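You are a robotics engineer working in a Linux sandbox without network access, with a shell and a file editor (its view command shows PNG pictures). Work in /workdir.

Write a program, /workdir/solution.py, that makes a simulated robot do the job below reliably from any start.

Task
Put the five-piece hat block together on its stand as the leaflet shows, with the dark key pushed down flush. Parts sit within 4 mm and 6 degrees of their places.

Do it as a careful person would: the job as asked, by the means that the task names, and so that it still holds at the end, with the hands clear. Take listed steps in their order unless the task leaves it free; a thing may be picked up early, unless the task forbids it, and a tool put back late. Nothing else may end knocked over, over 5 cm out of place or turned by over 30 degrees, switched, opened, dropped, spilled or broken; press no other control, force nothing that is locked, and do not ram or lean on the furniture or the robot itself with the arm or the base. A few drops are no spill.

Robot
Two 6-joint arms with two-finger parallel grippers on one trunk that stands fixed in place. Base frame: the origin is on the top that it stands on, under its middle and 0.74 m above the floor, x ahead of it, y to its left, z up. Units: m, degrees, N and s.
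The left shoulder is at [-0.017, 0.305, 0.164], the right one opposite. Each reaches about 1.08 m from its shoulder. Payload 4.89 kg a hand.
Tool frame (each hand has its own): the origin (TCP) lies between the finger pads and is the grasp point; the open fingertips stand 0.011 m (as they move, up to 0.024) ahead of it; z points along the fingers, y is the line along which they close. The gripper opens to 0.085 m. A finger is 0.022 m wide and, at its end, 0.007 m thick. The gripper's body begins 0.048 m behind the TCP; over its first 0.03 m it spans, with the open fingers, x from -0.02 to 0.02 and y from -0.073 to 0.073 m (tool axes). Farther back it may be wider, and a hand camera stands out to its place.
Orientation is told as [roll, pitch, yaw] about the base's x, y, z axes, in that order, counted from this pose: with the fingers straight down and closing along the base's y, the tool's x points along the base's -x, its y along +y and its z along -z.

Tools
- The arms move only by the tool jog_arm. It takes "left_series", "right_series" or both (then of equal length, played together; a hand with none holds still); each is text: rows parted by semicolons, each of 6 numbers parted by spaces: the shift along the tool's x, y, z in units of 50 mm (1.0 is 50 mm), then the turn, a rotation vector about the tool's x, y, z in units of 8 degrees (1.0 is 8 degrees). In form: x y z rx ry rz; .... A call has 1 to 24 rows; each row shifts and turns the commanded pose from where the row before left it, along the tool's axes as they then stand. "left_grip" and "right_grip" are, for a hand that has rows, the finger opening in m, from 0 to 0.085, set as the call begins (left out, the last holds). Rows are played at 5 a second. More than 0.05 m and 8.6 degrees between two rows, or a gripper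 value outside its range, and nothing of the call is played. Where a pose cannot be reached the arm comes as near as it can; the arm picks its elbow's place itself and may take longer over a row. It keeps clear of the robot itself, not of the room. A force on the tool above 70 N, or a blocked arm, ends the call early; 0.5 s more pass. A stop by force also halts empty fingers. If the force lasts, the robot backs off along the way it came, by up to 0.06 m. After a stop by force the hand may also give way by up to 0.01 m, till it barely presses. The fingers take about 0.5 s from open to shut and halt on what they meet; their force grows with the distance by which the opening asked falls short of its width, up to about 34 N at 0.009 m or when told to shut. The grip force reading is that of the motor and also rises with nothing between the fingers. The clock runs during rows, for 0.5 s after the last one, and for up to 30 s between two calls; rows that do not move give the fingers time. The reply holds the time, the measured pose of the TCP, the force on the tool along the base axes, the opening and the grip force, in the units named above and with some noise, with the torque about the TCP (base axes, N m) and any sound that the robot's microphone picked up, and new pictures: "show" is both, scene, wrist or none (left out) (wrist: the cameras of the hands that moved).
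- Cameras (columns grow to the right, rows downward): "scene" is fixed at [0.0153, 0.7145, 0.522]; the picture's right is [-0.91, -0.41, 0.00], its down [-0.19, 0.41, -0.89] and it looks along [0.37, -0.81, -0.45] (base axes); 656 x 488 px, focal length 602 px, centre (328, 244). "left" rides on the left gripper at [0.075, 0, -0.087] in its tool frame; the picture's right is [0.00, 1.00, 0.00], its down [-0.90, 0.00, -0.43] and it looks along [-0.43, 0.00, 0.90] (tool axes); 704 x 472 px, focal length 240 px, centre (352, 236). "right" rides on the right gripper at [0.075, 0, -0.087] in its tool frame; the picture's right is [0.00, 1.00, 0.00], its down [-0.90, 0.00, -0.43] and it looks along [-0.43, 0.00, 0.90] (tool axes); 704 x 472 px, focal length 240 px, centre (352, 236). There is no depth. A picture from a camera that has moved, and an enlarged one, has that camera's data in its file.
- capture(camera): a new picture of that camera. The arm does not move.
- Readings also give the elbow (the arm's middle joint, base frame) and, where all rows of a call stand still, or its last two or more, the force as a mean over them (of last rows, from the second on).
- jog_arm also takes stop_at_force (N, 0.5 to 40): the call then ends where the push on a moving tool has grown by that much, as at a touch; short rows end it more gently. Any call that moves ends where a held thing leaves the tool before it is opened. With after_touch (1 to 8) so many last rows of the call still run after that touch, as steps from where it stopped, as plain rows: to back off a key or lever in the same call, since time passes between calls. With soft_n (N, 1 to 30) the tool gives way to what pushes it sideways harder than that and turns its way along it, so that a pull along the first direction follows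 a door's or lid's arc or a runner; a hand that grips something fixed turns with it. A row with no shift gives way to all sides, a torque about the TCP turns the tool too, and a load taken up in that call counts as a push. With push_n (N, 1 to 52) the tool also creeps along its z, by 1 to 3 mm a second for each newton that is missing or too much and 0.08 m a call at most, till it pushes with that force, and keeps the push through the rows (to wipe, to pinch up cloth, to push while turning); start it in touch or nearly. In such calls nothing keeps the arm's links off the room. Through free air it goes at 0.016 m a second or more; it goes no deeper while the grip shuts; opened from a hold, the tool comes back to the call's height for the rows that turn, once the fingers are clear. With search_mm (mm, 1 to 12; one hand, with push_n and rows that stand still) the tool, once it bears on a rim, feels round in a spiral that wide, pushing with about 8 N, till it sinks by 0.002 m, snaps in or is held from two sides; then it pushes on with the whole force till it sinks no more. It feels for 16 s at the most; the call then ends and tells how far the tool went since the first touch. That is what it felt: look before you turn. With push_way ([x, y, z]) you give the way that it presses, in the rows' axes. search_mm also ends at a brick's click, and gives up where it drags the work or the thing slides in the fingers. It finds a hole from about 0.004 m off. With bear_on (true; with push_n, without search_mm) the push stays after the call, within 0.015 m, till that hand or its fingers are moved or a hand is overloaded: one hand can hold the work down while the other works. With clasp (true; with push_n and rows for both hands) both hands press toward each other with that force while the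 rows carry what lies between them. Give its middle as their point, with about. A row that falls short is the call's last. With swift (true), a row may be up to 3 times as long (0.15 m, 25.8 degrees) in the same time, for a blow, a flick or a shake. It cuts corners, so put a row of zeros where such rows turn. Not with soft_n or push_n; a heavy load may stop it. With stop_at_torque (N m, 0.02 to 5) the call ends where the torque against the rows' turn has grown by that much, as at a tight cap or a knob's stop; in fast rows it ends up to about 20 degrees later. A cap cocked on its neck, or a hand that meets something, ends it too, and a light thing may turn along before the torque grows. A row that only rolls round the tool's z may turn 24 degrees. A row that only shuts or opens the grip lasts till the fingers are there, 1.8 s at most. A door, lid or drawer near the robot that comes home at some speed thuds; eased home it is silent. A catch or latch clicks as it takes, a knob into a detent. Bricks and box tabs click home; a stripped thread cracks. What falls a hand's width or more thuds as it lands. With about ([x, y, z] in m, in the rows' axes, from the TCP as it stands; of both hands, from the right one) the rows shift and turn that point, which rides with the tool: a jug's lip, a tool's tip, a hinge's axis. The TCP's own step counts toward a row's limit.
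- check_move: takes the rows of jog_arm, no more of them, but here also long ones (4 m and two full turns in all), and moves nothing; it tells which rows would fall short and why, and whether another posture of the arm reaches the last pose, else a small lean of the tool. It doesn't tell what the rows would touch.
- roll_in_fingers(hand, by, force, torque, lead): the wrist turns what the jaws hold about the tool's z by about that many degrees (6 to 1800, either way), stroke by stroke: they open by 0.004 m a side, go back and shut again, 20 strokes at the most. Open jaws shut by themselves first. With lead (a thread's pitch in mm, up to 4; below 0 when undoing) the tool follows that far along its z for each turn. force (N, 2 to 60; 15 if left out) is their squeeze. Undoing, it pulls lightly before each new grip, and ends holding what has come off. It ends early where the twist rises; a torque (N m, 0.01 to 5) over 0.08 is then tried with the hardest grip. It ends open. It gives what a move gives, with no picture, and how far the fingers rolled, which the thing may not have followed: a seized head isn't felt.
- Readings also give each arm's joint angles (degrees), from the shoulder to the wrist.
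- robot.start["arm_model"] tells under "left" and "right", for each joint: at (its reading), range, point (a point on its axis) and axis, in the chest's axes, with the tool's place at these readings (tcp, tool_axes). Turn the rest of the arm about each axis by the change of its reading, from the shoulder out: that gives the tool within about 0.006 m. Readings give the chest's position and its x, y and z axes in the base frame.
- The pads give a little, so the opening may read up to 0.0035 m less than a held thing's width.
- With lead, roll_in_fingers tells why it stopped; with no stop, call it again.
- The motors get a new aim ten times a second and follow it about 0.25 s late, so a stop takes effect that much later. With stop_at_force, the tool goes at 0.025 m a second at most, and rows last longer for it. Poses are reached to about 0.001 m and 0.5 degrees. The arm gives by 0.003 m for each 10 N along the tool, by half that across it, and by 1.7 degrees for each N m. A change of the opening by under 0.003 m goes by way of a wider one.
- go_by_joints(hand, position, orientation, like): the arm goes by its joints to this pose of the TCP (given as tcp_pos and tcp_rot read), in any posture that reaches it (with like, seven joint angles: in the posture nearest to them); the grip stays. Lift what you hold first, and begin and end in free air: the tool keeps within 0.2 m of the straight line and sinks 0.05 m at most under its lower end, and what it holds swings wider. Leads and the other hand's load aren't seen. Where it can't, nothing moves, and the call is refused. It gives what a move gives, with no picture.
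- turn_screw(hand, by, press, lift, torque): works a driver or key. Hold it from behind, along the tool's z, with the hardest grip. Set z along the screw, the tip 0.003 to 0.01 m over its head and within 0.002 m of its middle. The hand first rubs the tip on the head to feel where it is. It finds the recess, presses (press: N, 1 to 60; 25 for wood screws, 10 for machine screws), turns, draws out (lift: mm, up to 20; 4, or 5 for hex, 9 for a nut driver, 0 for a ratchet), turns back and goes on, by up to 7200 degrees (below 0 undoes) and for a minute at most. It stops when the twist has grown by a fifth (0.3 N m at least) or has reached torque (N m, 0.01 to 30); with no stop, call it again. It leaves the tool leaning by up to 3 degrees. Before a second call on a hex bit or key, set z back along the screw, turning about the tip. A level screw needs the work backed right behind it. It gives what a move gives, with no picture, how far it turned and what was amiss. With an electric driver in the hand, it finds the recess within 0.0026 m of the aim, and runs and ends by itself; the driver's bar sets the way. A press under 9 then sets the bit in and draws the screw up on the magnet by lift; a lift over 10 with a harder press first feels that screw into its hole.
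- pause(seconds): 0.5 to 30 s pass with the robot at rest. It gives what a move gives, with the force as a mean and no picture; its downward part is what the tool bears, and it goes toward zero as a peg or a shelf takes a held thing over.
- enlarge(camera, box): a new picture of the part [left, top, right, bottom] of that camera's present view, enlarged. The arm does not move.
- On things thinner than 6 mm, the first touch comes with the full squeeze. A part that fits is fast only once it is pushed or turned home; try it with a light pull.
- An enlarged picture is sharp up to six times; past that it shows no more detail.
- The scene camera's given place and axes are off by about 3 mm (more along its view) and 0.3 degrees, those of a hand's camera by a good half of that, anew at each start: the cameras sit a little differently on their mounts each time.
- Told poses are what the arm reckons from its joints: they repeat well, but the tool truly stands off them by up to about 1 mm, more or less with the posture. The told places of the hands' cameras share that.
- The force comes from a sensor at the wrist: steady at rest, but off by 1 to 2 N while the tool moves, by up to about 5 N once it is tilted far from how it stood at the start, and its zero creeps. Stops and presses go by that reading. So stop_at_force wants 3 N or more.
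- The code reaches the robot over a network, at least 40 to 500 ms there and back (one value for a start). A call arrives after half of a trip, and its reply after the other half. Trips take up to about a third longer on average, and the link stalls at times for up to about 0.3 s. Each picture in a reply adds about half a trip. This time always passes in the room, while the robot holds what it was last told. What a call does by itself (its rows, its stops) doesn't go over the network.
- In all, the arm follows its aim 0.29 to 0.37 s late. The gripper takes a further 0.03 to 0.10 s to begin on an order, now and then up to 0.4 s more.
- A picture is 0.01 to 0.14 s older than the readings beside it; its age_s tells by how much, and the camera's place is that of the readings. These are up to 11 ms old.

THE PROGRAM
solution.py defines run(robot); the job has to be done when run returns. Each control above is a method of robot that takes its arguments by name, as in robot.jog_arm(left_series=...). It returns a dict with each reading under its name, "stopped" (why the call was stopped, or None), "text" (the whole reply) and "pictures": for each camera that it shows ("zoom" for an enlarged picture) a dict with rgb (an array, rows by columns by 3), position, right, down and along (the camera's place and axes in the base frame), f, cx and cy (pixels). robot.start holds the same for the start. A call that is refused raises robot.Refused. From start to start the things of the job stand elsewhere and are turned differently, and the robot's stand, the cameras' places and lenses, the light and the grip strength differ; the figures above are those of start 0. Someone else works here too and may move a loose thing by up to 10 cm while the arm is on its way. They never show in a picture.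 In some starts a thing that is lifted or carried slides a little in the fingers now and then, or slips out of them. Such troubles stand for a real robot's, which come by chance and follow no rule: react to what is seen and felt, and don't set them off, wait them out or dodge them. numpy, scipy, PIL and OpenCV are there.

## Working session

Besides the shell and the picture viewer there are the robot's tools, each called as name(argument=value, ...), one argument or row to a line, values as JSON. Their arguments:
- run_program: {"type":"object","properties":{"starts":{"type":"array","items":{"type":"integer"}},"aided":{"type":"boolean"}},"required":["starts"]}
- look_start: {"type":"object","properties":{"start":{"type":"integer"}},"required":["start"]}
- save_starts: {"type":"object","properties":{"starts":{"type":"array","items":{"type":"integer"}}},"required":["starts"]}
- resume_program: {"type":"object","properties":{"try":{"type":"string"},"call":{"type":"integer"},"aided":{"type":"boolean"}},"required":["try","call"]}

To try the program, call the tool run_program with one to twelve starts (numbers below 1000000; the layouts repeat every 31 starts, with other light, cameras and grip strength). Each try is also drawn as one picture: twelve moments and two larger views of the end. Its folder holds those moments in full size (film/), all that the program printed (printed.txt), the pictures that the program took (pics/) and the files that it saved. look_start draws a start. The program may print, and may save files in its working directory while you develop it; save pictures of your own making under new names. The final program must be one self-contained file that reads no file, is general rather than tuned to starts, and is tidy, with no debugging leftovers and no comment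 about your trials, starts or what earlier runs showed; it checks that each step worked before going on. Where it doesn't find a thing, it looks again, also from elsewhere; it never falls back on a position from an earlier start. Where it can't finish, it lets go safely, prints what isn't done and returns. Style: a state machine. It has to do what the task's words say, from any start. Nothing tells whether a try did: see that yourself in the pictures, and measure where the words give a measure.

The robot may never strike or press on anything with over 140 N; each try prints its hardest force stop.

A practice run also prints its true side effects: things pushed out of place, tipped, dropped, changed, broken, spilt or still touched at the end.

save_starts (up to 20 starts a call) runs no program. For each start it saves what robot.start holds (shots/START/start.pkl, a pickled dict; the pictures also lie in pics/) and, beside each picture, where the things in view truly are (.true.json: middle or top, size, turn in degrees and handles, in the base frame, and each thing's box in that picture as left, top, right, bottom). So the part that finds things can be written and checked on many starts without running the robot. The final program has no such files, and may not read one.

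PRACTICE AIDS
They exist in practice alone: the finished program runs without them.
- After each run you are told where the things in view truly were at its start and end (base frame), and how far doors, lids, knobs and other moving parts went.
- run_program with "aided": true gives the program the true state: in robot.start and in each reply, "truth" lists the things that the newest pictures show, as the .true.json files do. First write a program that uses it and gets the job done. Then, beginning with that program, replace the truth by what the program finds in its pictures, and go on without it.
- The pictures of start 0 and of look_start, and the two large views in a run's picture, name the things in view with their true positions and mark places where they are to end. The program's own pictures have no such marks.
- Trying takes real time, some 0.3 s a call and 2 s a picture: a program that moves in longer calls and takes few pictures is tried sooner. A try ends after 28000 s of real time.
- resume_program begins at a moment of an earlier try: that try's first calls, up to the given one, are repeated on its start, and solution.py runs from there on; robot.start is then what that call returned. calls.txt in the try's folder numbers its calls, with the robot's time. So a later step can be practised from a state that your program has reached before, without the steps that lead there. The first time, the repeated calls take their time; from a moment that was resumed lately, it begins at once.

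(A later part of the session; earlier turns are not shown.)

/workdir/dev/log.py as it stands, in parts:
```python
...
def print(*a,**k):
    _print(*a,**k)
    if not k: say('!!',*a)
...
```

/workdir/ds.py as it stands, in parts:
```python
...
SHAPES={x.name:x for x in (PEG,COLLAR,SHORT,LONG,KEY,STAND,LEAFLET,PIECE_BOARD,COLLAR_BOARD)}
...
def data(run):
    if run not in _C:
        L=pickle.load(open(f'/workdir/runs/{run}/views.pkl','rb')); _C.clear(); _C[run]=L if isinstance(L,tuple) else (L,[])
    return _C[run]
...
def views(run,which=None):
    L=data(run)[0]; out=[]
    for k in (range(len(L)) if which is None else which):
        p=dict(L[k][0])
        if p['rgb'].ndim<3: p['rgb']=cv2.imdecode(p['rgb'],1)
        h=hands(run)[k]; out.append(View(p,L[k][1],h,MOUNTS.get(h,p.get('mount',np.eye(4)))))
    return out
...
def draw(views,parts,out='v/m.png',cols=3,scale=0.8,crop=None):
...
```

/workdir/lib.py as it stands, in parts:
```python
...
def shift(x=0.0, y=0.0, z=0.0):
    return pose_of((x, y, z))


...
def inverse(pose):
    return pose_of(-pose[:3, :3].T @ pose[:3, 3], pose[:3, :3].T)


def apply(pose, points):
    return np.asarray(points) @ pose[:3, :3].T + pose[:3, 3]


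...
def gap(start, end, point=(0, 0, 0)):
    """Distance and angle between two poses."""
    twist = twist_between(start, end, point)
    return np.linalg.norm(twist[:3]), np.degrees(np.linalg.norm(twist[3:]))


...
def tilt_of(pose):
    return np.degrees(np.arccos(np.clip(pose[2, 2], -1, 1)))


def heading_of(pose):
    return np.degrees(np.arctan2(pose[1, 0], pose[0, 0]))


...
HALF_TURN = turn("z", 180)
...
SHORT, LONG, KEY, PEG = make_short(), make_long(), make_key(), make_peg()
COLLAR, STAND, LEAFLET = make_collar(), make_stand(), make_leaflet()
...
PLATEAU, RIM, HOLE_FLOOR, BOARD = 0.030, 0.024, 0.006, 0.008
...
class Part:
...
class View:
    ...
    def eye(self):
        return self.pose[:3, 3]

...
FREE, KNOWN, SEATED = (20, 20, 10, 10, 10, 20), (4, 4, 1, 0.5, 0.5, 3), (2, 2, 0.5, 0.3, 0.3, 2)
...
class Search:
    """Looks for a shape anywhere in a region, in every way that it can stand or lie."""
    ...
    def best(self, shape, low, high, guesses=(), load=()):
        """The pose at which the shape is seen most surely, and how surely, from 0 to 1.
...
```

```bash
cd /workdir && cat > t37.py <<'E'
from ds import *
import sys
R=[]
for d in sorted(glob.glob(sys.argv[1])):
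    F=pickle.load(open(d+'/views.pkl','rb'))[1]
    for k,f in enumerate(F):
        P=f['parts']
        if len(P)>1 and P[0][0]=='stand' and P[1][3][0]==SEATED:
            st=P[0][2]
            for n,a,b,fr in P[1:]:
                sh=SHAPES[n]; z={'peg':HOLE_FLOOR,'collar':RIM}.get(n,PLATEAU)
                g=min(gap(b,st@shift(z=z)@s,sh.centre) for s in (np.eye(4),HALF_TURN)) if n!='peg' else (np.linalg.norm(apply(b,sh.centre)-apply(st,(0,0,.03))),0)
                R.append((g[0]*1000,g[1],n,d[5:],k))
for n in set(r[2] for r in R):
    X=np.array([r[:2] for r in R if r[2]==n]); print(n,len(X),np.percentile(X,[50,90,99,100],axis=0).T.round(1).tolist())
print(*[(round(r[0],1),round(r[1],1),*r[2:]) for r in sorted(R)[-12:]],sep='\n')
E
python3 t37.py 'runs/03[34]*'; cat > t38.py <<'E'
from ds import *
run='035_start179'; F=data(run)[1]
f=F[56]; O=[Part(SHAPES[n],T) for n,T in f['others']]; st=[o for o in O if o.shape is STAND][0]
load=[o for o in O if o is not st and np.linalg.norm(o.pose[:2,3]-st.pose[:2,3])<.01]
for o in load: o.seat=inverse(st.pose)@o.pose
known=[o for o in O if o is not st and o not in load]; print([o.shape.name for o in load])
n=f['views'][-1]+1
for which in (f['views'],range(n,n+4)):
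    V=views(run,which); p,m=Search(V,known).best(STAND,np.array([.1,-.25,0]),np.array([.6,.25,0]),[st.pose],load); print(p[:2,3],heading_of(p),m)
f=F[71]; O=[Part(SHAPES[n],T) for n,T in f['others']]; st=[o for o in O if o.shape is STAND][0]; n=f['views'][-1]+1
V=views(run,range(n,n+4))
for extra in ([],[Part(KEY,st.pose@shift(z=PLATEAU))]):
    p,m=Search(V,O+extra).best(KEY,np.array([.0,-.35,0]),np.array([.5,.15,0]),[st.pose@shift(z=PLATEAU)]); print(None if p is None else (Part(KEY,p).centre,tilt_of(p)),m)
draw(V,[Part(KEY,p)] if p is not None else [],cols=2,scale=.5)
E
python3 t38.py
```

```text
collar 146 [[0.6, 1.1, 1.6, 2.8], [0.6, 1.8, 2.5, 2.7]]
long piece 120 [[0.6, 1.3, 1.7, 2.7], [0.4, 0.7, 2.3, 2.6]]
key 24 [[1.0, 1.3, 1.6, 1.7], [0.4, 0.6, 2.0, 2.3]]
short piece 218 [[0.7, 1.3, 2.1, 3.7], [0.4, 1.1, 2.2, 2.3]]
peg 170 [[0.7, 1.1, 1.7, 1.8], [0.0, 0.0, 0.0, 0.0]]
(np.float64(1.8), 0, 'peg', '034_start162', 63)
(np.float64(1.8), np.float64(0.7), 'short piece', '033_start150', 33)
(np.float64(1.8), np.float64(0.7), 'short piece', '033_start134', 21)
(np.float64(1.8), 0, 'peg', '034_start160', 54)
(np.float64(1.8), np.float64(1.4), 'short piece', '034_start166', 67)
(np.float64(2.1), np.float64(0.3), 'short piece', '033_start142', 25)
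(np.float64(2.1), np.float64(2.2), 'short piece', '033_start128', 58)
(np.float64(2.1), np.float64(1.6), 'short piece', '034_start160', 54)
(np.float64(2.7), np.float64(2.6), 'long piece', '033_start128', 58)
(np.float64(2.8), np.float64(1.4), 'collar', '034_start167', 16)
(np.float64(2.9), np.float64(2.3), 'short piece', '033_start128', 58)
(np.float64(3.7), np.float64(0.3), 'short piece', '034_start168', 35)
['long piece', 'collar', 'short piece', 'short piece', 'peg']
[0.33709915 0.03497708] -3.232472035601683 0.5567192081621934
[0.33695845 0.03552572] -3.0415833914846266 0.48404312629449675
(array([0.33682694, 0.03670503, 0.08613833]), np.float64(0.6797977210419565)) 0.4212938644763072
(array([ 0.25140445, -0.0760998 ,  0.03943845]), np.float64(80.77714093305879)) 0.24449431619609693
```

```bash
cd /workdir && wc -l src/*.py && cat build.py && cat src/h_job.py
```

```text
    93 src/a_head.py
   224 src/b_shapes.py
   148 src/c_arm.py
    62 src/d_view.py
   298 src/e_find.py
   343 src/f_cell.py
   458 src/g_plan.py
   622 src/h_job.py
  2248 total
import sys,glob
# build.py [dev files...] -> solution.py ; lib.py always holds the plain concatenation
src=''.join(open(f).read() for f in sorted(glob.glob('/workdir/src/*.py')))
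open('/workdir/lib.py','w').write(src)
if sys.argv[1:]!=['lib']:
    open('/workdir/solution.py','w').write(src+''.join('\n\n'+open(f).read() for f in sys.argv[1:]))


# ---------------------------------------------------------------------------------------------
# The job
# ---------------------------------------------------------------------------------------------

CONFIRMED = 0.3         # the share of a thing's edges that a picture must show where they should be
SURE = 0.42
MOST_SETBACKS, MOST_TRANSFERS, MOST_IMPASSES, MOST_PLANS = 20, 40, 4, 60


class Job:
    """The state machine. Each state is a method that returns the next state, or None at the end."""

    def __init__(self, robot):
        self.robot, self.cell = robot, Cell(robot)
        self.parts = [Part(shape) for shape in (PEG, COLLAR, SHORT, SHORT, LONG, LONG, KEY)]
        peg, collar, *pieces, key = self.parts
        self.leaflet, self.stand = Part(LEAFLET), Part(STAND)
        boards = [Part(shape) for shape in BOARDS]
        # The order in which they are looked for: what is plain to see first, as it explains edges away.
        self.cell.things = [self.leaflet, self.stand, *pieces[2:], *boards, collar, *pieces[:2], key, peg]
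        self.transfer = None
        self.reviewed = False       # whether the table was looked over since a hand last touched anything
        self.calibrated = False
        self.mirages = []           # what looked like a part, and was felt not to be there
        self.setbacks = self.transfers = self.impasses = self.plans = 0

    def run(self):
        state = self.find
        while state:
            try:
                state = state()
            except (Setback, self.robot.Refused) as why:
                print(f"Setback: {why}")
                self.setbacks += 1
                state = None if state == self.finish else self.recover if self.setbacks < MOST_SETBACKS else self.finish
        left = [part.shape.name for part in self.parts if part.seat is None]
        print(f"Not done, still to be put in place: {', '.join(left)}." if left else "The hat block is together.")

    # -- Looking ------------------------------------------------------------------------------

    @property
    def known(self):
        return self.cell.besides(None)

    @property
    def seated(self):
        return [part for part in self.parts if part.seat is not None]

    @property
    def last_arm(self):
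        return self.transfer.arm if self.transfer else self.cell.arms[0]

    @property
    def due(self):
        """The loose parts of the leaflet's next step."""
        loose = [part for part in self.parts if part.seat is None]
        return [part for part in loose if part.shape is loose[0].shape]

    def look(self, arms, spots, distance, earlier, keep_base=False, around=None):
        """A new view of the spots by whichever arm gets the best one, as a list of one or none."""
        offers = [(*self.cell.viewpoint(arm, spots, distance, earlier, keep_base), arm) for arm in arms]
        route, _, arm = max(offers, key=lambda offer: offer[1])
        if route is None:
            return []
        arm.travel(route)
        arm.rest(1)
        return [self.cell.picture(arm, around)]

    def look_closely(self, arm, part, count):
        views, corners = [], apply(part.pose, part.shape.skin)
        around = np.vstack([corners + 0.012 * way for way in (*np.eye(3), *-np.eye(3))])
        spots = corners[::len(corners) // 12 + 1]
        for _ in range(count):
            views += self.look([arm], spots, 0.14 + 1.2 * part.shape.radius, views, around=around)
        return views

    def measure(self, freedom, views, **options):
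        """Fit things to the views. What is on the stand goes along with it, unless it is fitted by itself."""
        riders = [part for part in self.seated if part not in freedom] if self.stand in freedom else []
        quality = fit(freedom, views, self.known, riders=riders, **options)
        for part in self.seated:
            part.seat = inverse(self.stand.pose) @ part.pose
        return quality

    def lose(self, thing):
        print(f"The {thing.shape.name} is not where it was.")
        thing.lose()
        for part in self.seated if thing is self.stand else ():
            part.pose = None

    def unseen(self, views):
        """The things that should show in the views and do not."""
        missing, stand = [], None
        for thing in self.known:
            trial = Part(thing.shape, thing.pose if thing.seat is None else stand.pose @ thing.seat)
            reaches = WIDE_REACHES if thing is self.stand else CLOSE_REACHES
            share, length = fit({trial: (KNOWN,)}, views, self.cell.besides(thing), reaches)[trial]
            stand = trial if thing is self.stand else stand
            covered = thing.shape is PEG and thing.seat is not None
            if length > 4 * thing.shape.radius and share < CONFIRMED and not covered:
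                missing.append(thing)
        return missing

    def looks_changed(self, arm):
        """Whether a glance from where the arm is calls for a review of the table."""
        return not self.reviewed and bool(self.unseen([self.cell.picture(arm)]))

    def review(self):
        """Look over the things again from above, and give up the places of those that have gone."""
        views, spots = [], np.array([thing.centre for thing in self.known if thing in (self.stand, *self.parts)])
        self.cell.ceiling = 0.14
        for arm in self.cell.arms:
            arm.rise(self.cell.ceiling + 0.05)
        for _ in range(4 if len(spots) else 0):
            views += self.look(self.cell.arms, spots, 0.3, views, keep_base=True)
        for thing in self.unseen(views):
            if thing.pose is not None:
                self.lose(thing)
        self.reviewed = True
        return self.find

    def find(self):
        """Look from more and more sides until every thing that has no known place is found."""
        cell, views = self.cell, []
        table = np.mgrid[0:0.66:0.05, -0.5:0.51:0.05, 0.04:0.05].reshape(3, -1).T
        table = table[from_shoulders(table) > 0.12]
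        for attempt in range(5):
            missing = [thing for thing in cell.things if thing.pose is None and thing.seat is None]
            if not missing or (attempt > 1 and all(thing.shape in BOARDS for thing in missing)):
                break
            cell.ceiling = 0.28 if self.leaflet.pose is None else 0.14
            for arm in cell.arms:
                arm.rise(cell.ceiling + 0.05)
            spots = table
            if attempt < 2 and all(thing.last_seen is not None for thing in missing):
                places = [thing.last_seen.centre[:2] for thing in missing]
                spots = table[cdist(table[:, :2], places).min(1) < 0.2 + 0.1 * attempt]
            keep_base = attempt < 3 and any(thing.shape.height > 0.1 for thing in missing)
            for _ in range(4 if views or spots is not table else 9):
                views += self.look(cell.arms, spots, 0.42 if spots is table and not attempt else 0.33, views, keep_base)
            for thing in missing:
                region = spots.min(0) - 0.05, spots.max(0) + 0.05
                load = self.seated if thing is self.stand else ()
                pose, merit = self.search(views).best(thing.shape, *region, self.guesses(thing), load)
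                if thing in self.parts and 0.1 < merit < SURE:
                    pose, merit = self.follow_hint(Part(thing.shape, pose), keep_base)
                thing.pose = pose if merit > CONFIRMED + 0.03 else None
                for part in load if thing.pose is not None else ():
                    part.pose = thing.pose @ part.seat
        missing = [thing.shape.name for thing in (self.leaflet, self.stand, *self.parts) if thing.pose is None]
        if missing:
            raise Setback(f"not found: {', '.join(missing)}")
        if not self.calibrated:
            self.calibrate(views)
        cell.ceiling = 0.0
        for part in self.due:
            if self.in_place(part, leeway=2.5):     # it may have fallen into its seat
                return self.take_as_seated(part)
        return self.choose

    def search(self, views):
        return Search(views, self.known + self.mirages)

    def calibrate(self, views):
        """Learn how each hand's camera sits on its mount, from where the views of all things agree best."""
        self.measure({thing: (FLAT if thing.shape in FLAT_ON_TABLE else FREE,) for thing in self.known}, views)
        for arm in self.cell.arms:
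            errors = [view.error for view in views if view.hand == arm.hand]
            if errors:
                arm.mount = nudged(np.eye(4), np.mean(errors, 0), np.zeros(3))
        self.calibrated = True

    def guesses(self, thing):
        """Poses worth a close look for a thing that went missing: where it just was, and its seats."""
        if thing.last_seen is None:
            return []
        seats = self.seats_for(thing)[:2] if thing in self.parts and self.stand.pose is not None else []
        return [thing.last_seen.pose, *(goal for goal, _ in seats)]

    def follow_hint(self, hint, keep_base):
        """Search again, in enlarged pictures, where a part may be."""
        views, reach = [], hint.shape.radius + 0.03
        around = hint.centre + reach * sphere_directions(20)
        for _ in range(3):
            views += self.look(self.cell.arms, hint.centre[None], 0.25, views, keep_base, around)
        if not views:
            return None, 0
        return self.search(views).best(hint.shape, hint.centre - reach, hint.centre + reach, [hint.pose])

    # -- One part after the other -------------------------------------------------------------

    def seats_for(self, part):
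        """The free seats for the part, as (pose, pose on the stand)."""
        if part.shape is PEG:
            seats = [shift(z=HOLE_FLOOR) @ turn("z", heading) for heading in range(0, 360, 30)]
        elif part.shape in (COLLAR, KEY):
            seats = [shift(z=RIM if part.shape is COLLAR else PLATEAU)]
        else:
            taken = [other.seat for other in self.seated if other.shape is part.shape and other is not part]
            sides = [side for side in (np.eye(4), HALF_TURN) if all(gap(side, seat)[1] > 90 for seat in taken)]
            seats = [shift(z=PLATEAU) @ side for side in sides]
        return [(self.stand.pose @ seat, seat) for seat in seats]

    def misfit(self, part):
        """How far the part is from the nearest of its seats, in mm and degrees."""
        poses = [part.pose @ twin for twin in part.shape.twins]
        gaps = [gap(pose, goal, part.shape.centre) for pose in poses for goal, _ in self.seats_for(part)]
        distance, angle = min(gaps, key=lambda both: both[0] + both[1] * MM)
        return distance / MM, min(map(tilt_of, poses)) if part.shape is PEG else angle

    def in_place(self, part, leeway=1.0):
        distance, angle = self.misfit(part)
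        return distance < 3 * leeway and angle < 4.5 * leeway

    def take_as_seated(self, part):
        """The state that tests a part in its seat. The key is felt for, as its empty hole looks much like it."""
        if part.shape is KEY:
            return self.press
        part.seat = inverse(self.stand.pose) @ part.pose
        return self.check

    def arms_for(self, part):
        return self.cell.arms if part.centre[1] > 0.03 else self.cell.arms[::-1]

    def plan(self, planner, part, *details):
        """A move by the nearer arm, else by the other one, while the idle arm waits in a berth."""
        cell = self.cell
        self.plans += 1
        for posture, arm in itertools.product((OWN_SIDE, TURNED_BACK), self.arms_for(part)):
            if self.plans > MOST_PLANS:
                break
            idle = cell.other(arm)
            berth = cell.berth(idle, posture)
            with arm.supposed_at(cell.berth(arm)), idle.supposed_at(berth):
                move = planner(cell, arm, part, *details)
            if move:
                move.berth = berth
                return move
        return None

    def advance(self, part, depth=2):
        """The part's next move: to its seat, else to a spot from which it gets there in fewer steps."""
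        def leads_on(steps):
            def useful(option):
                with supposing({part: option.goal}):
                    return self.advance(part, steps) is not None
            return useful

        if lies_flat(part):
            return self.plan(plan_tipping, part)
        move = self.plan(plan_transfer, part, self.seats_for(part))
        if move is None and depth > 0:
            move = self.plan(plan_transfer, part, free_spots(self.cell, part, np.eye(4)), leads_on(0))
        if move is None and depth > 1 and tilt_of(part.pose) > 45:
            spots = free_spots(self.cell, part, levelled(part.pose[:3, :3]))
            move = self.plan(plan_transfer, part, spots, leads_on(part.shape is not PEG))
        return move

    def dislodge(self, part):
        """A roll or a shove for a part that cannot be taken where it is, or None."""
        return self.plan(plan_roll, part) or self.plan(plan_shove, part)

    def make_room(self, part, next_move):
        """A move that takes away something that keeps the part from its next move, or None."""
        later = [other for other in self.parts[self.parts.index(part):] if other.shape is not part.shape]
        others = [other for other in self.parts if other is not part and (other.seat is None or other in later)]
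        in_the_way = sorted(others, key=lambda other: -np.linalg.norm(other.centre - part.centre))

        def gets_on(poses):
            with supposing(dict.fromkeys(in_the_way) | poses):
                return next_move(part) is not None

        if not gets_on({}):
            return None
        for other in list(in_the_way):
            if gets_on({other: other.pose}):
                in_the_way.remove(other)
        for other in in_the_way[::-1]:
            if lies_flat(other):
                return self.plan(plan_tipping, other)
            for attitude in (np.eye(4), levelled(other.pose[:3, :3]))[:1 + (tilt_of(other.pose) > 45)]:
                spots = free_spots(self.cell, other, attitude)
                move = self.plan(plan_transfer, other, spots, lambda option: gets_on({option.part: option.goal}))
                if move:
                    return move
        return None

    def choose(self):
        """Plan the next transfer for the leaflet's next part, and look closely at what is to be taken."""
< truncated lines 308-315 >
...ansfer = way(part)
            if self.transfer:
                return self.prepare
        print(f"There is no way to take the {due[0].shape.name}.")
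        self.impasses += 1
        return self.look_again if self.impasses < MOST_IMPASSES else self.finish

    def look_again(self):
        """Measure the next parts and their neighbours from close by, and give every grip another chance."""
        self.forget_misses()
        centres = [part.centre for part in self.due]
        for part in self.parts:
            if part.seat is None and cdist([part.centre], centres).min() < 0.16:
                arm, idle = self.arms_for(part)
                self.cell.park(idle)
                if not self.inspect(arm, part):
                    self.lose(part)
                    break
        return self.find

    def forget_misses(self):
        for arm in self.cell.arms:
            arm.misses.clear()

    def prepare(self):
        """Measure the part from close by, and plan its move again."""
        cell, move = self.cell, self.transfer
        arm, part = move.arm, move.part
        self.transfers += 1
        cell.park(cell.other(arm), move.berth)
        if not self.inspect(arm, part):
            self.lose(part)
            return self.find
        if self.looks_changed(arm):
            return self.review
        if not isinstance(move, Transfer):
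            planners = (plan_tipping if lies_flat(part) else plan_roll, plan_shove)
            self.transfer = first_of(planner(cell, arm, part) for planner in planners)
        elif move.seat is None:
            self.transfer = plan_transfer(cell, arm, part, [(move.goal, None)])
        elif self.in_place(part):
            return self.take_as_seated(part)
        else:
            self.transfer = plan_transfer(cell, arm, part, self.seats_for(part))
        move = self.transfer or move
        arm.misses.append(move.pick if isinstance(move, Transfer) else move.hover)      # till it has proved good
        if self.transfer:
            return self.approach
        cell.park(arm)
        return self.choose

    def inspect(self, arm, part):
        """Measure a loose part from close by. False if it is no longer in its place."""
        views = self.look_closely(arm, part, 2 if tilt_of(part.pose) < 20 else 3)
        if not views:
            return True
        by_stand = self.stand.distance(apply(part.pose, part.shape.skin)) < 0.01
        share, _ = self.measure({part: (FREE,)} | ({self.stand: (STILL,)} if by_stand else {}), views)[part]
        upright = min((part.pose @ twin for twin in part.shape.twins), key=tilt_of)
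        ground = ground_under(self.cell, apply(upright, part.shape.corners))
        if ground is not None and tilt_of(upright) < 3 and abs(upright[2, 3] - ground) < 0.0045:
            part.pose = shift(*upright[:2, 3], ground) @ turn("z", heading_of(upright))
            self.measure({part: (FLAT,)}, views)
        return share > CONFIRMED + 0.03

    def approach(self):
        """Go to the part and see that it is still there."""
        cell, move = self.cell, self.transfer
        arm, part = move.arm, move.part
        arm.rest(3, grip=move.opening)
        cell.go(arm, move.hover)
        arm.rest(1)
        before = Part(part.shape, part.pose)
        view = cell.picture(arm, apply(part.pose, part.shape.corners))
        share, _ = self.measure({part: (KNOWN,)}, [view], reaches=CLOSE_REACHES)[part]
        if share < CONFIRMED or not part.like(before, 0.006, 8):
            self.lose(part)
            return self.find
        self.reviewed = False
        return {Transfer: self.take, Tipping: self.tip_up, Shove: self.shove, Drag: self.drag}[type(move)]

    def back_out(self, why):
        """Take the empty hand back the way it came. Returns the setback to raise."""
        move = self.transfer
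        move.arm.rest(3, grip=move.opening)
        move.arm.line(move.hover, step=0.012)
        return Setback(why)

    def shove(self):
        """Slide the part along with the fingers, and look for it anew."""
        shove = self.transfer
        arm, part = shove.arm, shove.part
        if arm.line(shove.tool(-0.012), step=0.006, stop_at_force=6):
            raise self.back_out(f"the fingers did not get to the {part.shape.name}")
        arm.line(shove.tool(shove.distance), step=0.004, stop_at_force=12)
        travel = max(0, (arm.pose - shove.touch)[:3, 3] @ shove.way)
        arm.play(upward(shove.tool(max(travel - 0.02, -0.012))))
        part.pose = pose_of(shove.way * travel) @ part.pose
        part.lose()
        return self.review

    def drag(self):
        """Slide a long piece along under the fingertips, and look for it anew."""
        drag = self.transfer
        arm, part = drag.arm, drag.part
        if not arm.line(shift(z=-0.015) @ drag.touch, step=0.004, stop_at_force=4):
            raise self.back_out("the fingers did not find the long piece's side")
        arm.rest(5, push_n=10)
        arm.play(drag.stroke(arm.pose), push_n=10)
        arm.play(upward(arm.pose))
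        part.pose = nudged(part.pose, drag.twist, part.centre)
        part.lose()
        return self.review

    def tip_up(self):
        """Roll a long piece onto its foot, and look for it anew."""
        tipping = self.transfer
        arm, part = tipping.arm, tipping.part
        stopped = arm.line(tipping.tool(0, -0.008), step=0.006, stop_at_force=6)
        if stopped or not arm.line(tipping.tool(0, 0.006), step=0.002, stop_at_force=4):
            raise self.back_out("the fingers did not find the long piece's side")
        arm.play(tipping.stroke(touch=(arm.pose - tipping.tool(0))[:3, 3] @ part.pose[:3, 1] * -tipping.sense))
        arm.line(arm.pose @ shift(z=-0.02), step=0.002)
        arm.line(arm.pose @ shift(z=-0.07))
        part.pose = tipping.upright
        part.lose()
        return self.find

    def take(self):
        """Grip the part and lift it."""
        transfer = self.transfer
        arm, part = transfer.arm, transfer.part
        pick = transfer.pick
        stopped = arm.line(pick, step=0.006, stop_at_force=6)
        if stopped and gap(arm.pose, pick)[0] > 0.005:
            raise self.back_out(f"the fingers did not get to the {part.shape.name}")
        arm.settle(arm.pose @ shift(z=-0.002) if stopped else pick)
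        arm.rest(1, grip=transfer.thickness + 0.004)
        arm.rest(3, grip=0)
        if not -0.005 < arm.width - transfer.thickness < 0.004:
            raise self.back_out(f"the fingers did not get hold of the {part.shape.name}")
        part.pose, part.seat, self.mirages = part.pose @ transfer.twin, None, []
        transfer.origin = part.pose
        arm.load, arm.grasp = part, inverse(arm.pose) @ pick @ transfer.grasp
        if arm.line(pose_of(transfer.lifted[:3, 3], arm.pose[:3, :3]), step=0.012):
            raise Setback(f"the {part.shape.name} did not come up")
        return self.carry

    def holds(self):
        return self.transfer.arm.width > self.transfer.thickness - 0.007

    def must_hold(self):
        if not self.holds():
            raise Setback(f"the {self.transfer.part.shape.name} slipped out")

    def carry(self):
        """Bring the part above its goal, or above another one if it now sits wrongly for that."""
        cell, transfer = self.cell, self.transfer
        arm, part = transfer.arm, transfer.part
        self.must_hold()
        goals = [(transfer.goal, transfer.seat), *(self.seats_for(part) if transfer.seat is not None else ())]
        for transfer.goal, transfer.seat in goals + free_spots(cell, part, levelled(part.pose[:3, :3])):
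            if can_put(cell, transfer, arm.grasp):
                cell.go(arm, transfer.entry(arm.grasp)[0])
                return self.put
        raise Setback(f"there is no place for the {part.shape.name}")

    def aim(self):
        """See, in one picture, how the part sits in the fingers and where its goal is."""
        transfer = self.transfer
        arm, part = transfer.arm, transfer.part
        arm.rest(1)
        self.must_hold()
        around = apply(part.pose, part.shape.corners)
        if transfer.seat is not None:
            around = np.vstack([around, apply(self.stand.pose, STAND.corners)])
        view = self.cell.picture(arm, around)
        part.pose = slid_pose(part, arm.pose, view, self.known)
        freedom = {part: (IN_FINGERS, hanging(arm.pose))} | ({} if transfer.seat is None else {self.stand: (STILL,)})
        quality = self.measure(freedom, [view], reaches=(6, 5, *CLOSE_REACHES, 0.5))
        arm.grasp = inverse(arm.pose) @ part.pose
        for thing, (share, length) in quality.items():
            if share < CONFIRMED and length > thing.shape.radius:
                raise Setback(f"the {thing.shape.name} is not seen where it should be")
        if transfer.seat is not None:
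            transfer.goal = self.stand.pose @ transfer.seat

    def put(self):
        """Aim the part and lower it by touch, till it is felt to be in its place."""
        transfer = self.transfer
        arm, part = transfer.arm, transfer.part
        for _ in range(3):
            self.aim()
            if not can_put(self.cell, transfer, arm.grasp):
                return self.carry
            if arm.line(transfer.entry(arm.grasp)[1], step=0.006, stop_at_force=6):
                raise Setback(f"the {part.shape.name} met something above its place")
            self.aim()
            if self.lower():
                self.must_hold()
                return self.release
            arm.line(shift(z=transfer.entry(arm.grasp)[1][2, 3] - arm.pose[2, 3]) @ arm.pose, step=0.008)
        raise Setback(f"the {part.shape.name} would not go in")

    def lower(self):
        """Take the part the last of the way. True if it went down far enough."""
        transfer = self.transfer
        arm, part = transfer.arm, transfer.part

        def height():
            return part.pose[2, 3] - transfer.goal[2, 3]

        for pose in transfer.entry(arm.grasp)[1:]:
            if arm.line(pose, step=0.004, stop_at_force=8):
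                return False
            arm.settle(pose)
        end = -0.008 if transfer.seat is None else LET_GO_ABOVE.get(part.shape, -0.008)
        arm.line(shift(z=end - height()) @ arm.pose, step=0.002, stop_at_force=6, soft_n=4)
        if transfer.seat is None:
            return True
        if part.shape is PEG and height() > 0.005:
            arm.rest(5, push_n=12, search_mm=5, push_way=(-arm.pose[2, :3]).tolist())
        return height() < DEEP_ENOUGH.get(part.shape, 0.004)

    def let_go(self, arm):
        """Open the fingers a little and draw the hand back."""
        arm.rest(3, grip=arm.width + 0.012)
        arm.load = arm.grasp = None
        away = self.cell.backed_off(arm, arm.pose, -arm.pose[:3, 2], (0.07, 0.1, 0.14))
        arm.line(arm.pose @ shift(z=-0.07) if away is None else away, step=0.015)

    def release(self):
        transfer = self.transfer
        arm, part = transfer.arm, transfer.part
        self.let_go(arm)
        if not transfer.given_up:
            self.forget_misses()
        part.pose = shift(z=transfer.goal[2, 3] - part.pose[2, 3]) @ part.pose
        if transfer.seat is None:
            return self.review if transfer.given_up else self.choose
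        return self.take_as_seated(part)

    def press(self):
        """Push the key down with the shut fingers, and feel whether it is flush."""
        cell, arm, key = self.cell, self.last_arm, self.parts[-1]
        goal, seat = self.seats_for(key)[0]
        flush = goal[2, 3] + KEY.height + fingertip(0)
        downs = [pose_of((*goal[:2, 3], flush)) @ turn("z", heading_of(arm.pose) + swivel) @ FINGERS_DOWN
                 for swivel in (180, 90, 270, 0)]
        arm.rest(3, grip=0)
        cell.park(cell.other(arm), self.transfer and self.transfer.berth)
        down = max(downs, key=lambda pose: cell.is_free(arm, arm.model.joints(shift(z=0.02) @ pose)))
        above = shift(z=LET_GO_ABOVE[KEY] + 0.015) @ down
        cell.go(arm, above)
        if not arm.line(shift(z=-0.009) @ down, step=0.004, stop_at_force=8):
            arm.line(above)
            self.mirages = [Part(KEY, goal)]
            self.lose(key)
            raise Setback("there is no key in the hole")
        for force in (25, 45):
            arm.rest(10, push_n=force)
            proud = arm.pose[2, 3] - flush
            if proud < 0.0015:
                break
        arm.line(shift(z=0.015) @ above)
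        key.pose, key.seat = shift(z=max(proud, 0)) @ goal, shift(z=max(proud, 0)) @ seat
        return self.check

    def check(self):
        """Measure what is on the stand. A part that is out of place counts as loose again."""
        arm = self.last_arm
        arm.rest(3, grip=WIDE_OPEN)
        views = self.look_closely(arm, self.stand, 2)
        self.measure({self.stand: (STILL,)}, views)
        freedom = {self.stand: (FLAT,)} | {part: (SEATED,) for part in self.seated}
        quality = self.measure(freedom, views, reaches=(*CLOSE_REACHES, 0.5))
        gone = [thing for thing, (share, length) in quality.items()
                if share < CONFIRMED and length > 3 * thing.shape.radius]
        for part in self.seated if self.stand not in gone else ():
            if part in gone:
                self.lose(part)
            elif not self.in_place(part):
                print(f"The {part.shape.name} is not quite in its place.")
                part.seat = None
        if self.stand in gone:
            self.lose(self.stand)
        if gone:
            raise Setback("the hat block does not look as it should")
        return self.review if self.looks_changed(arm) else self.choose

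    def recover(self):
        """Back off. A part that is still held goes to a free spot; then the table is looked over."""
        transfer = self.transfer
        if transfer is None:
            return self.review
        arm, part = transfer.arm, transfer.part
        arm.rest(2)
        if arm.load and self.holds():
            lifted = self.cell.backed_off(arm, arm.pose, UP, (0.02, 0.045, 0.08, 0.13), slack=0.02)
            arm.line(shift(z=0.1) @ arm.pose if lifted is None else lifted, step=0.012)
            transfer.goal, transfer.seat, transfer.given_up = transfer.origin, None, True
            return self.carry
        if arm.load:
            arm.load = arm.grasp = None
            self.lose(part)
            self.forget_misses()
            self.let_go(arm)
        elif not self.cell.is_free(arm, arm.joints):
            self.let_go(arm)
        arm.rest(3, grip=WIDE_OPEN)
        return self.review

    def finish(self):
        """Put down what is still held and take the hands away."""
        for arm in self.cell.arms:
            if arm.load:
                arm.line(shift(z=-arm.load.lowest - 0.005) @ arm.pose, step=0.004, stop_at_force=6)
                self.let_go(arm)
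            self.cell.park(arm)
        return None


def run(robot):
    Job(robot).run()
```

```bash
cd /workdir && sed -n 300,322p src/h_job.py && cat src/a_head.py src/c_arm.py src/d_view.py
```

```text
            if self.transfer:
                return self.prepare
        print(f"There is no way to take the {due[0].shape.name}.")
        self.impasses += 1
        return self.look_again if self.impasses < MOST_IMPASSES else self.finish

    def look_again(self):
        """Measure the next parts and their neighbours from close by, and give every grip another chance."""
        self.forget_misses()
        centres = [part.centre for part in self.due]
        for part in self.parts:
            if part.seat is None and cdist([part.centre], centres).min() < 0.16:
                arm, idle = self.arms_for(part)
                self.cell.park(idle)
                if not self.inspect(arm, part):
                    self.lose(part)
                    break
        return self.find

    def forget_misses(self):
        for arm in self.cell.arms:
            arm.misses.clear()

"""Assembles the five-piece hat block on its stand.

The leaflet's order is: brass peg, oval collar, two short pieces, two long pieces, dark key.
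Things are found by fitting edge models to the hand cameras' pictures, every motion is checked
against a model of both arms and of the table, and the job itself is the state machine in Job.
Lengths are in metres and angles in degrees, unless a line says otherwise. Poses are 4x4 matrices.
"""
import itertools
from contextlib import contextmanager
from dataclasses import dataclass

import cv2
import numpy as np
from scipy.linalg import block_diag
from scipy.spatial import ConvexHull
from scipy.spatial.distance import cdist
from scipy.spatial.transform import Rotation

MM = 0.001
UP = np.array([0.0, 0.0, 1.0])
HANDS = ("left", "right")


# ---------------------------------------------------------------------------------------------
# Poses
# ---------------------------------------------------------------------------------------------

def pose_of(place=(0, 0, 0), axes=None):
    pose = np.eye(4)
    pose[:3, 3] = place
    if axes is not None:
        pose[:3, :3] = axes
    return pose


def shift(x=0.0, y=0.0, z=0.0):
    return pose_of((x, y, z))


def turn(order, *angles):
    return pose_of(axes=Rotation.from_euler(order, np.squeeze(angles), degrees=True).as_matrix())


def inverse(pose):
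    return pose_of(-pose[:3, :3].T @ pose[:3, 3], pose[:3, :3].T)


def apply(pose, points):
    return np.asarray(points) @ pose[:3, :3].T + pose[:3, 3]


def unit(vectors):
    return vectors / (np.linalg.norm(vectors, axis=-1, keepdims=True) + 1e-12)


def dot(a, b):
    return (a * b).sum(-1)


def nudged(pose, twist, pivot):
    """The pose shifted by twist[:3] and turned about the pivot by twist[3:] (radians)."""
    axes = cv2.Rodrigues(np.asarray(twist[3:], float))[0]
    return pose_of(pivot + twist[:3] - axes @ pivot, axes) @ pose


def twist_between(start, end, point=(0, 0, 0)):
    """The shift of a point of the frame, and the frame's turn (radians), from start to end."""
    spin = Rotation.from_matrix(end[:3, :3] @ start[:3, :3].T).as_rotvec()
    return np.r_[apply(end, point) - apply(start, point), spin]


def gap(start, end, point=(0, 0, 0)):
    """Distance and angle between two poses."""
    twist = twist_between(start, end, point)
    return np.linalg.norm(twist[:3]), np.degrees(np.linalg.norm(twist[3:]))


def straight(start, end, steps):
    """Poses on the straight way from start (left out) to end."""
    twist = twist_between(start, end)
    return [nudged(start, twist * k / steps, start[:3, 3]) for k in range(1, steps + 1)]


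def tilt_of(pose):
    return np.degrees(np.arccos(np.clip(pose[2, 2], -1, 1)))


def heading_of(pose):
    return np.degrees(np.arctan2(pose[1, 0], pose[0, 0]))


FINGERS_DOWN = turn("y", 180)


# ---------------------------------------------------------------------------------------------
# The arms: kinematics, and their bodies as balls (rows of x, y, z, radius)
# ---------------------------------------------------------------------------------------------

UPPER_ARM, FOREARM, WRIST_SIDE, WRIST_LINK, TOOL_LENGTH = 0.425, 0.392, 0.134, 0.100, 0.2424
SHOULDER = np.array([0.06, -0.42, 0.164])       # of the right arm; the left is its mirror image
JOINT_LOW = np.array([-165, -90, 12, -60, 22, -174])
JOINT_HIGH = np.array([165, 107, 158.5, 265, 158, 174])
TRUNK_BALLS = 15                                # so many of an arm's first balls are its base and shoulder
WIDE_OPEN = 0.085
HAND_PICTURE = np.array([704, 472])
CAMERA = pose_of((0.075, 0, -0.087), np.array([(0, 1, 0), (-0.9026, 0, -0.4305), (-0.4305, 0, 0.9026)]).T)


def ball_row(start, end, radius, count):
    return np.c_[np.linspace(start, end, count), np.full(count, radius)]


MAST = np.vstack([ball_row((0, 0, 0.02), (0, 0, 0.06), 0.047, 2),
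                  ball_row((-0.1, -0.014, 0.102), (0.06, -0.014, 0.102), 0.017, 11),
                  ball_row((-0.1, 0.014, 0.102), (0.06, 0.014, 0.102), 0.017, 11),
                  ball_row((0, 0, 0.11), (-0.18, 0, 0.8), 0.022, 27), [(-0.14, 0, 0.93, 0.11)]])


def fingertip(width):
    """How far the fingertips stand ahead of the TCP at this opening."""
    return np.sqrt(0.057 ** 2 - (width / 2 - 0.006) ** 2) - 0.0326


def hand_balls(width):
    """The gripper in the tool frame. The last two balls are its camera."""
    y, z, rows = width / 2 / MM, fingertip(width) / MM, []
    rows.append(ball_row((-7, y + 3.5, z - 4), (7, y + 3.5, z - 4), 4, 3))
    for x in (-1, 1):
        rows.append(ball_row((4.5 * x, y + 6.8, z - 12), (4.5 * x, y + 6.8, z - 39), 6.8, 4))
        rows.append(ball_row((6 * x, y + 9, z - 47), (6 * x, y + 25, z - 51), 8.5, 2))
        rows.append(ball_row((5 * x, y + 27, z - 60), (5 * x, 57 + y / 5, -66 - 0.55 * y), 8.5, 4))
        rows.append(ball_row((11 * x, y + 2, z - 56), (11 * x, 13, -82), 8, 4))
        rows.append(np.array([(5 * x, 10, -62, 14), (0, 24, -82, 21), (16 * x, 16, -110, 17)]))
    half = np.vstack(rows)
    body = [(0, 0, -128, 40), (0, 0, -155, 42), (-41, 0, -94, 18), (-41, 0, -112, 18)]
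    camera = [(55, 0, -113, 10), (81, 0, -99, 25)]
    return np.vstack([half, half * (1, -1, 1, 1), body, camera]) * MM


class Kinematics:
    """One arm, elbow up. Joint angles come as rows of six."""

    def __init__(self, hand):
        self.mirror = np.array([1.0, -1.0 if hand == "left" else 1.0, 1.0])
        self.flip = np.outer(np.r_[self.mirror, 1], np.r_[self.mirror, 1])

    @staticmethod
    def links(joints):
        q = np.radians(np.atleast_2d(joints)).T[..., None]
        out = np.cos(q[0]) * (1, 0, 0) + np.sin(q[0]) * (0, 1, 0)
        side = np.cross(UP, out)
        elbow = SHOULDER + UPPER_ARM * (np.sin(q[1]) * out + np.cos(q[1]) * UP)
        wrist = elbow + FOREARM * (np.sin(q[1] + q[2]) * out + np.cos(q[1] + q[2]) * UP)
        dip = q[1] + q[2] - q[3]
        link = np.cos(dip) * out - np.sin(dip) * UP
        z = np.cos(q[4]) * side - np.sin(q[4]) * (np.sin(dip) * out + np.cos(dip) * UP)
        x = -np.cos(q[5]) * link - np.sin(q[5]) * np.cross(z, link)
        return out, side, elbow, wrist, link, x, z

    def tool(self, joints):
        _, side, _, wrist, link, x, z = self.links(joints)
        poses = np.tile(np.eye(4), (len(z), 1, 1))
        place = wrist + WRIST_SIDE * side + WRIST_LINK * link + TOOL_LENGTH * z
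        poses[:, :3] = np.stack([x, np.cross(z, x), z, place], 2)
        return poses * self.flip

    def joints(self, poses):
        """Joint angles for tool poses; NaN where the arm cannot get there."""
        poses = np.reshape(poses, (-1, 4, 4)) * self.flip
        x, z = poses[:, :3, 0], poses[:, :3, 2]
        centre = poses[:, :3, 3] - TOOL_LENGTH * z - SHOULDER
        with np.errstate(invalid="ignore"):
            q0 = np.arctan2(centre[:, 1], centre[:, 0]) - np.arcsin(WRIST_SIDE / np.hypot(centre[:, 0], centre[:, 1]))
            out = np.stack([np.cos(q0), np.sin(q0), 0 * q0], 1)
            dip = np.arctan2(-dot(z, out), -z[:, 2])
            link = np.cos(dip)[:, None] * out - np.sin(dip)[:, None] * UP
            far, high = dot(centre - WRIST_LINK * link, out), centre[:, 2] - WRIST_LINK * link[:, 2]
            q2 = np.arccos((far ** 2 + high ** 2 - UPPER_ARM ** 2 - FOREARM ** 2) / (2 * UPPER_ARM * FOREARM))
            q1 = np.arctan2(far, high) - np.arctan2(FOREARM * np.sin(q2), UPPER_ARM + FOREARM * np.cos(q2))
            q4 = np.arccos(dot(z, np.cross(UP, out)))
            q5 = np.arctan2(-dot(np.cross(z, link), x), -dot(link, x))
        return np.degrees(np.stack([q0, q1, q2, q1 + q2 - dip, q4, q5], 1))

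    def allows(self, joints):
        """Which rows the arm can take up.

        Besides the joints' ranges: the wrist stays ahead of where the first joint could flip, and
        the hand bends far back only with its narrow side toward the forearm.
        """
        out, _, _, wrist, link, _, _ = self.links(joints)
        ahead = dot(wrist + WRIST_LINK * link - SHOULDER, out) > 0.07
        cramped = (joints[:, 4] > 145) & (np.abs(joints[:, 5] % 180 - 57) < 45)
        return ((joints > JOINT_LOW) & (joints < JOINT_HIGH)).all(-1) & ahead & ~cramped

    def body(self, joints, bulky=False):
        """Balls of the arm for each row of joints: (base and shoulder, upper arm, forearm and wrist).

        bulky: as far out as the arm bumps into things, which is farther than it looks.
        """
        _, side, elbow, wrist, link, _, z = self.links(joints)
        shoulder = SHOULDER + 0 * side
        centre = wrist + WRIST_SIDE * side + WRIST_LINK * link
        more = 0.018 * bulky

        def row(start, end, radius, count):
            places = np.linspace(start, end, count, axis=1) * self.mirror
            return np.concatenate([places, np.full((*places.shape[:2], 1), radius)], 2)

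        root = [row(shoulder - 0.15 * UP, shoulder - 0.15 * UP, 0.077, 1),
                row(shoulder - 0.09 * UP, shoulder + 0.02 * UP, 0.063 + more, 4),
                row(shoulder + 0.04 * side, shoulder + 0.155 * side, 0.061 + more / 2, 7)]
        upper = [row(shoulder + 0.138 * side, elbow + 0.138 * side, 0.088 if bulky else 0.056, 12),
                 row(elbow, elbow + 0.16 * side, 0.062 + more, 4)]
        outer = [row(0.85 * elbow + 0.15 * wrist, wrist, 0.046 + more, 9),
                 row(wrist - 0.02 * side, wrist + WRIST_SIDE * side, 0.046 + more, 5),
                 row(centre - 0.13 * link, centre, 0.046 + more, 4),
                 row(centre - 0.03 * z, centre + 0.065 * z, 0.045 + more, 4)]
        return tuple(np.concatenate(rows, 1) for rows in (root, upper, outer))


def carried_balls(poses, balls):
    """Balls given in the tool frame, at each of the tool's poses."""
    poses = np.reshape(poses, (-1, 4, 4))
    places = balls[:, :3] @ poses[:, :3, :3].transpose(0, 2, 1) + poses[:, None, :3, 3]
    return np.concatenate([places, np.broadcast_to(balls[:, 3:], (*places.shape[:2], 1))], 2)


def lowest_of(balls):
    return (balls[..., 2] - balls[..., 3]).min()


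def ball_gap(some, others, within=0.05):
    """The least distance between two sets of balls, or `within` if none is nearer."""
    for _ in range(2):
        low, high = (others[:, :3] - others[:, 3:]).min(0) - within, (others[:, :3] + others[:, 3:]).max(0) + within
        near = some[((some[:, :3] + some[:, 3:] > low) & (some[:, :3] - some[:, 3:] < high)).all(1)]
        if not len(near):
            return within
        some, others = others, near
    return min(within, (cdist(some[:, :3], others[:, :3]) - some[:, 3:] - others[:, 3]).min())



# ---------------------------------------------------------------------------------------------
# Pictures
# ---------------------------------------------------------------------------------------------

class View:
    """One picture, with its camera's pose and the robot's own depth in it.

    mount: how the camera of that hand is known to sit off its told place.
    """

    def __init__(self, picture, robot_balls, hand, mount):
        axes = np.array([picture["right"], picture["down"], picture["along"]]).T
        self.hand, self.pose = hand, pose_of(picture["position"], Rotation.from_matrix(axes).as_matrix()) @ mount
        self.error = np.zeros(6)    # of the pose, along the camera's axes, as the last fit had it
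        self.focal, self.middle = picture["f"], np.array([picture["cx"], picture["cy"]]) - 0.5
        self.rgb = np.ascontiguousarray(picture["rgb"])
        self.size = np.array(self.rgb.shape[1::-1])

        # Brass stands out by its yellowness. Edges are kept as doubled angles, so that both senses are one.
        smooth = cv2.GaussianBlur(self.rgb.astype(np.float32), (0, 0), 0.7 + self.focal / 3000)
        self.yellow = (smooth[..., 1] - smooth[..., 2]) / (smooth[..., 1] + 20)
        layers = np.dstack([np.sqrt(smooth + 4), 8 * self.yellow])
        across, down = cv2.Sobel(layers, -1, 1, 0, scale=1 / 8), cv2.Sobel(layers, -1, 0, 1, scale=1 / 8)
        self.edges = np.dstack([(across ** 2 - down ** 2).mean(2), (2 * across * down).mean(2)])
        self.edges /= max(0.15, 2.2 * np.median(np.linalg.norm(self.edges, axis=2)) ** 0.5) ** 2

        pixels = np.stack(np.meshgrid(*(np.arange(0, n, 4) + 1.5 for n in self.size)), -1)
        rays = unit(np.dstack([(pixels - self.middle) / self.focal, np.ones(pixels.shape[:2])])).astype(np.float32)
        self.robot_depth = np.full(pixels.shape[:2], np.inf, np.float32)
        for centre, radius in zip(apply(inverse(self.pose), robot_balls[:, :3]), robot_balls[:, 3] + 1.5 * MM):
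            if centre[2] > 0 and centre @ centre > radius ** 2:
                covered = rays @ centre.astype(np.float32) > np.sqrt(centre @ centre - radius ** 2)
                self.robot_depth[covered] = np.minimum(self.robot_depth[covered], np.linalg.norm(centre) - radius)

    @property
    def eye(self):
        return self.pose[:3, 3]

    def project(self, points):
        local = apply(inverse(self.pose), points)
        return self.middle + self.focal * local[..., :2] / local[..., 2:].clip(1e-3)

    def shows(self, points):
        """Which of the points are in the picture and not behind the robot."""
        pixels = self.project(points)
        cells = pixels.clip(0, self.size - 1).astype(int) // 4
        inside = ((pixels > 3) & (pixels < self.size - 4)).all(-1)
        return inside & (self.robot_depth[cells[..., 1], cells[..., 0]] > np.linalg.norm(points - self.eye, axis=-1))

    def ridges(self):
        """The edge field thinned to lines and saturated."""
        power = np.linalg.norm(self.edges, axis=2)
        angle = np.arctan2(self.edges[..., 1], self.edges[..., 0]) / 2
        u, v = np.meshgrid(*(np.arange(n, dtype=np.float32) for n in self.size))
        sides = [sample(power, u + k * np.cos(angle), v + k * np.sin(angle)) for k in (1, -1)]
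        return self.edges * ((power >= np.maximum(*sides)) * power / (power ** 2 + 2))[..., None]


def sample(image, u, v):
    return cv2.remap(image, u.astype(np.float32, copy=False), v.astype(np.float32, copy=False), cv2.INTER_LINEAR)
```

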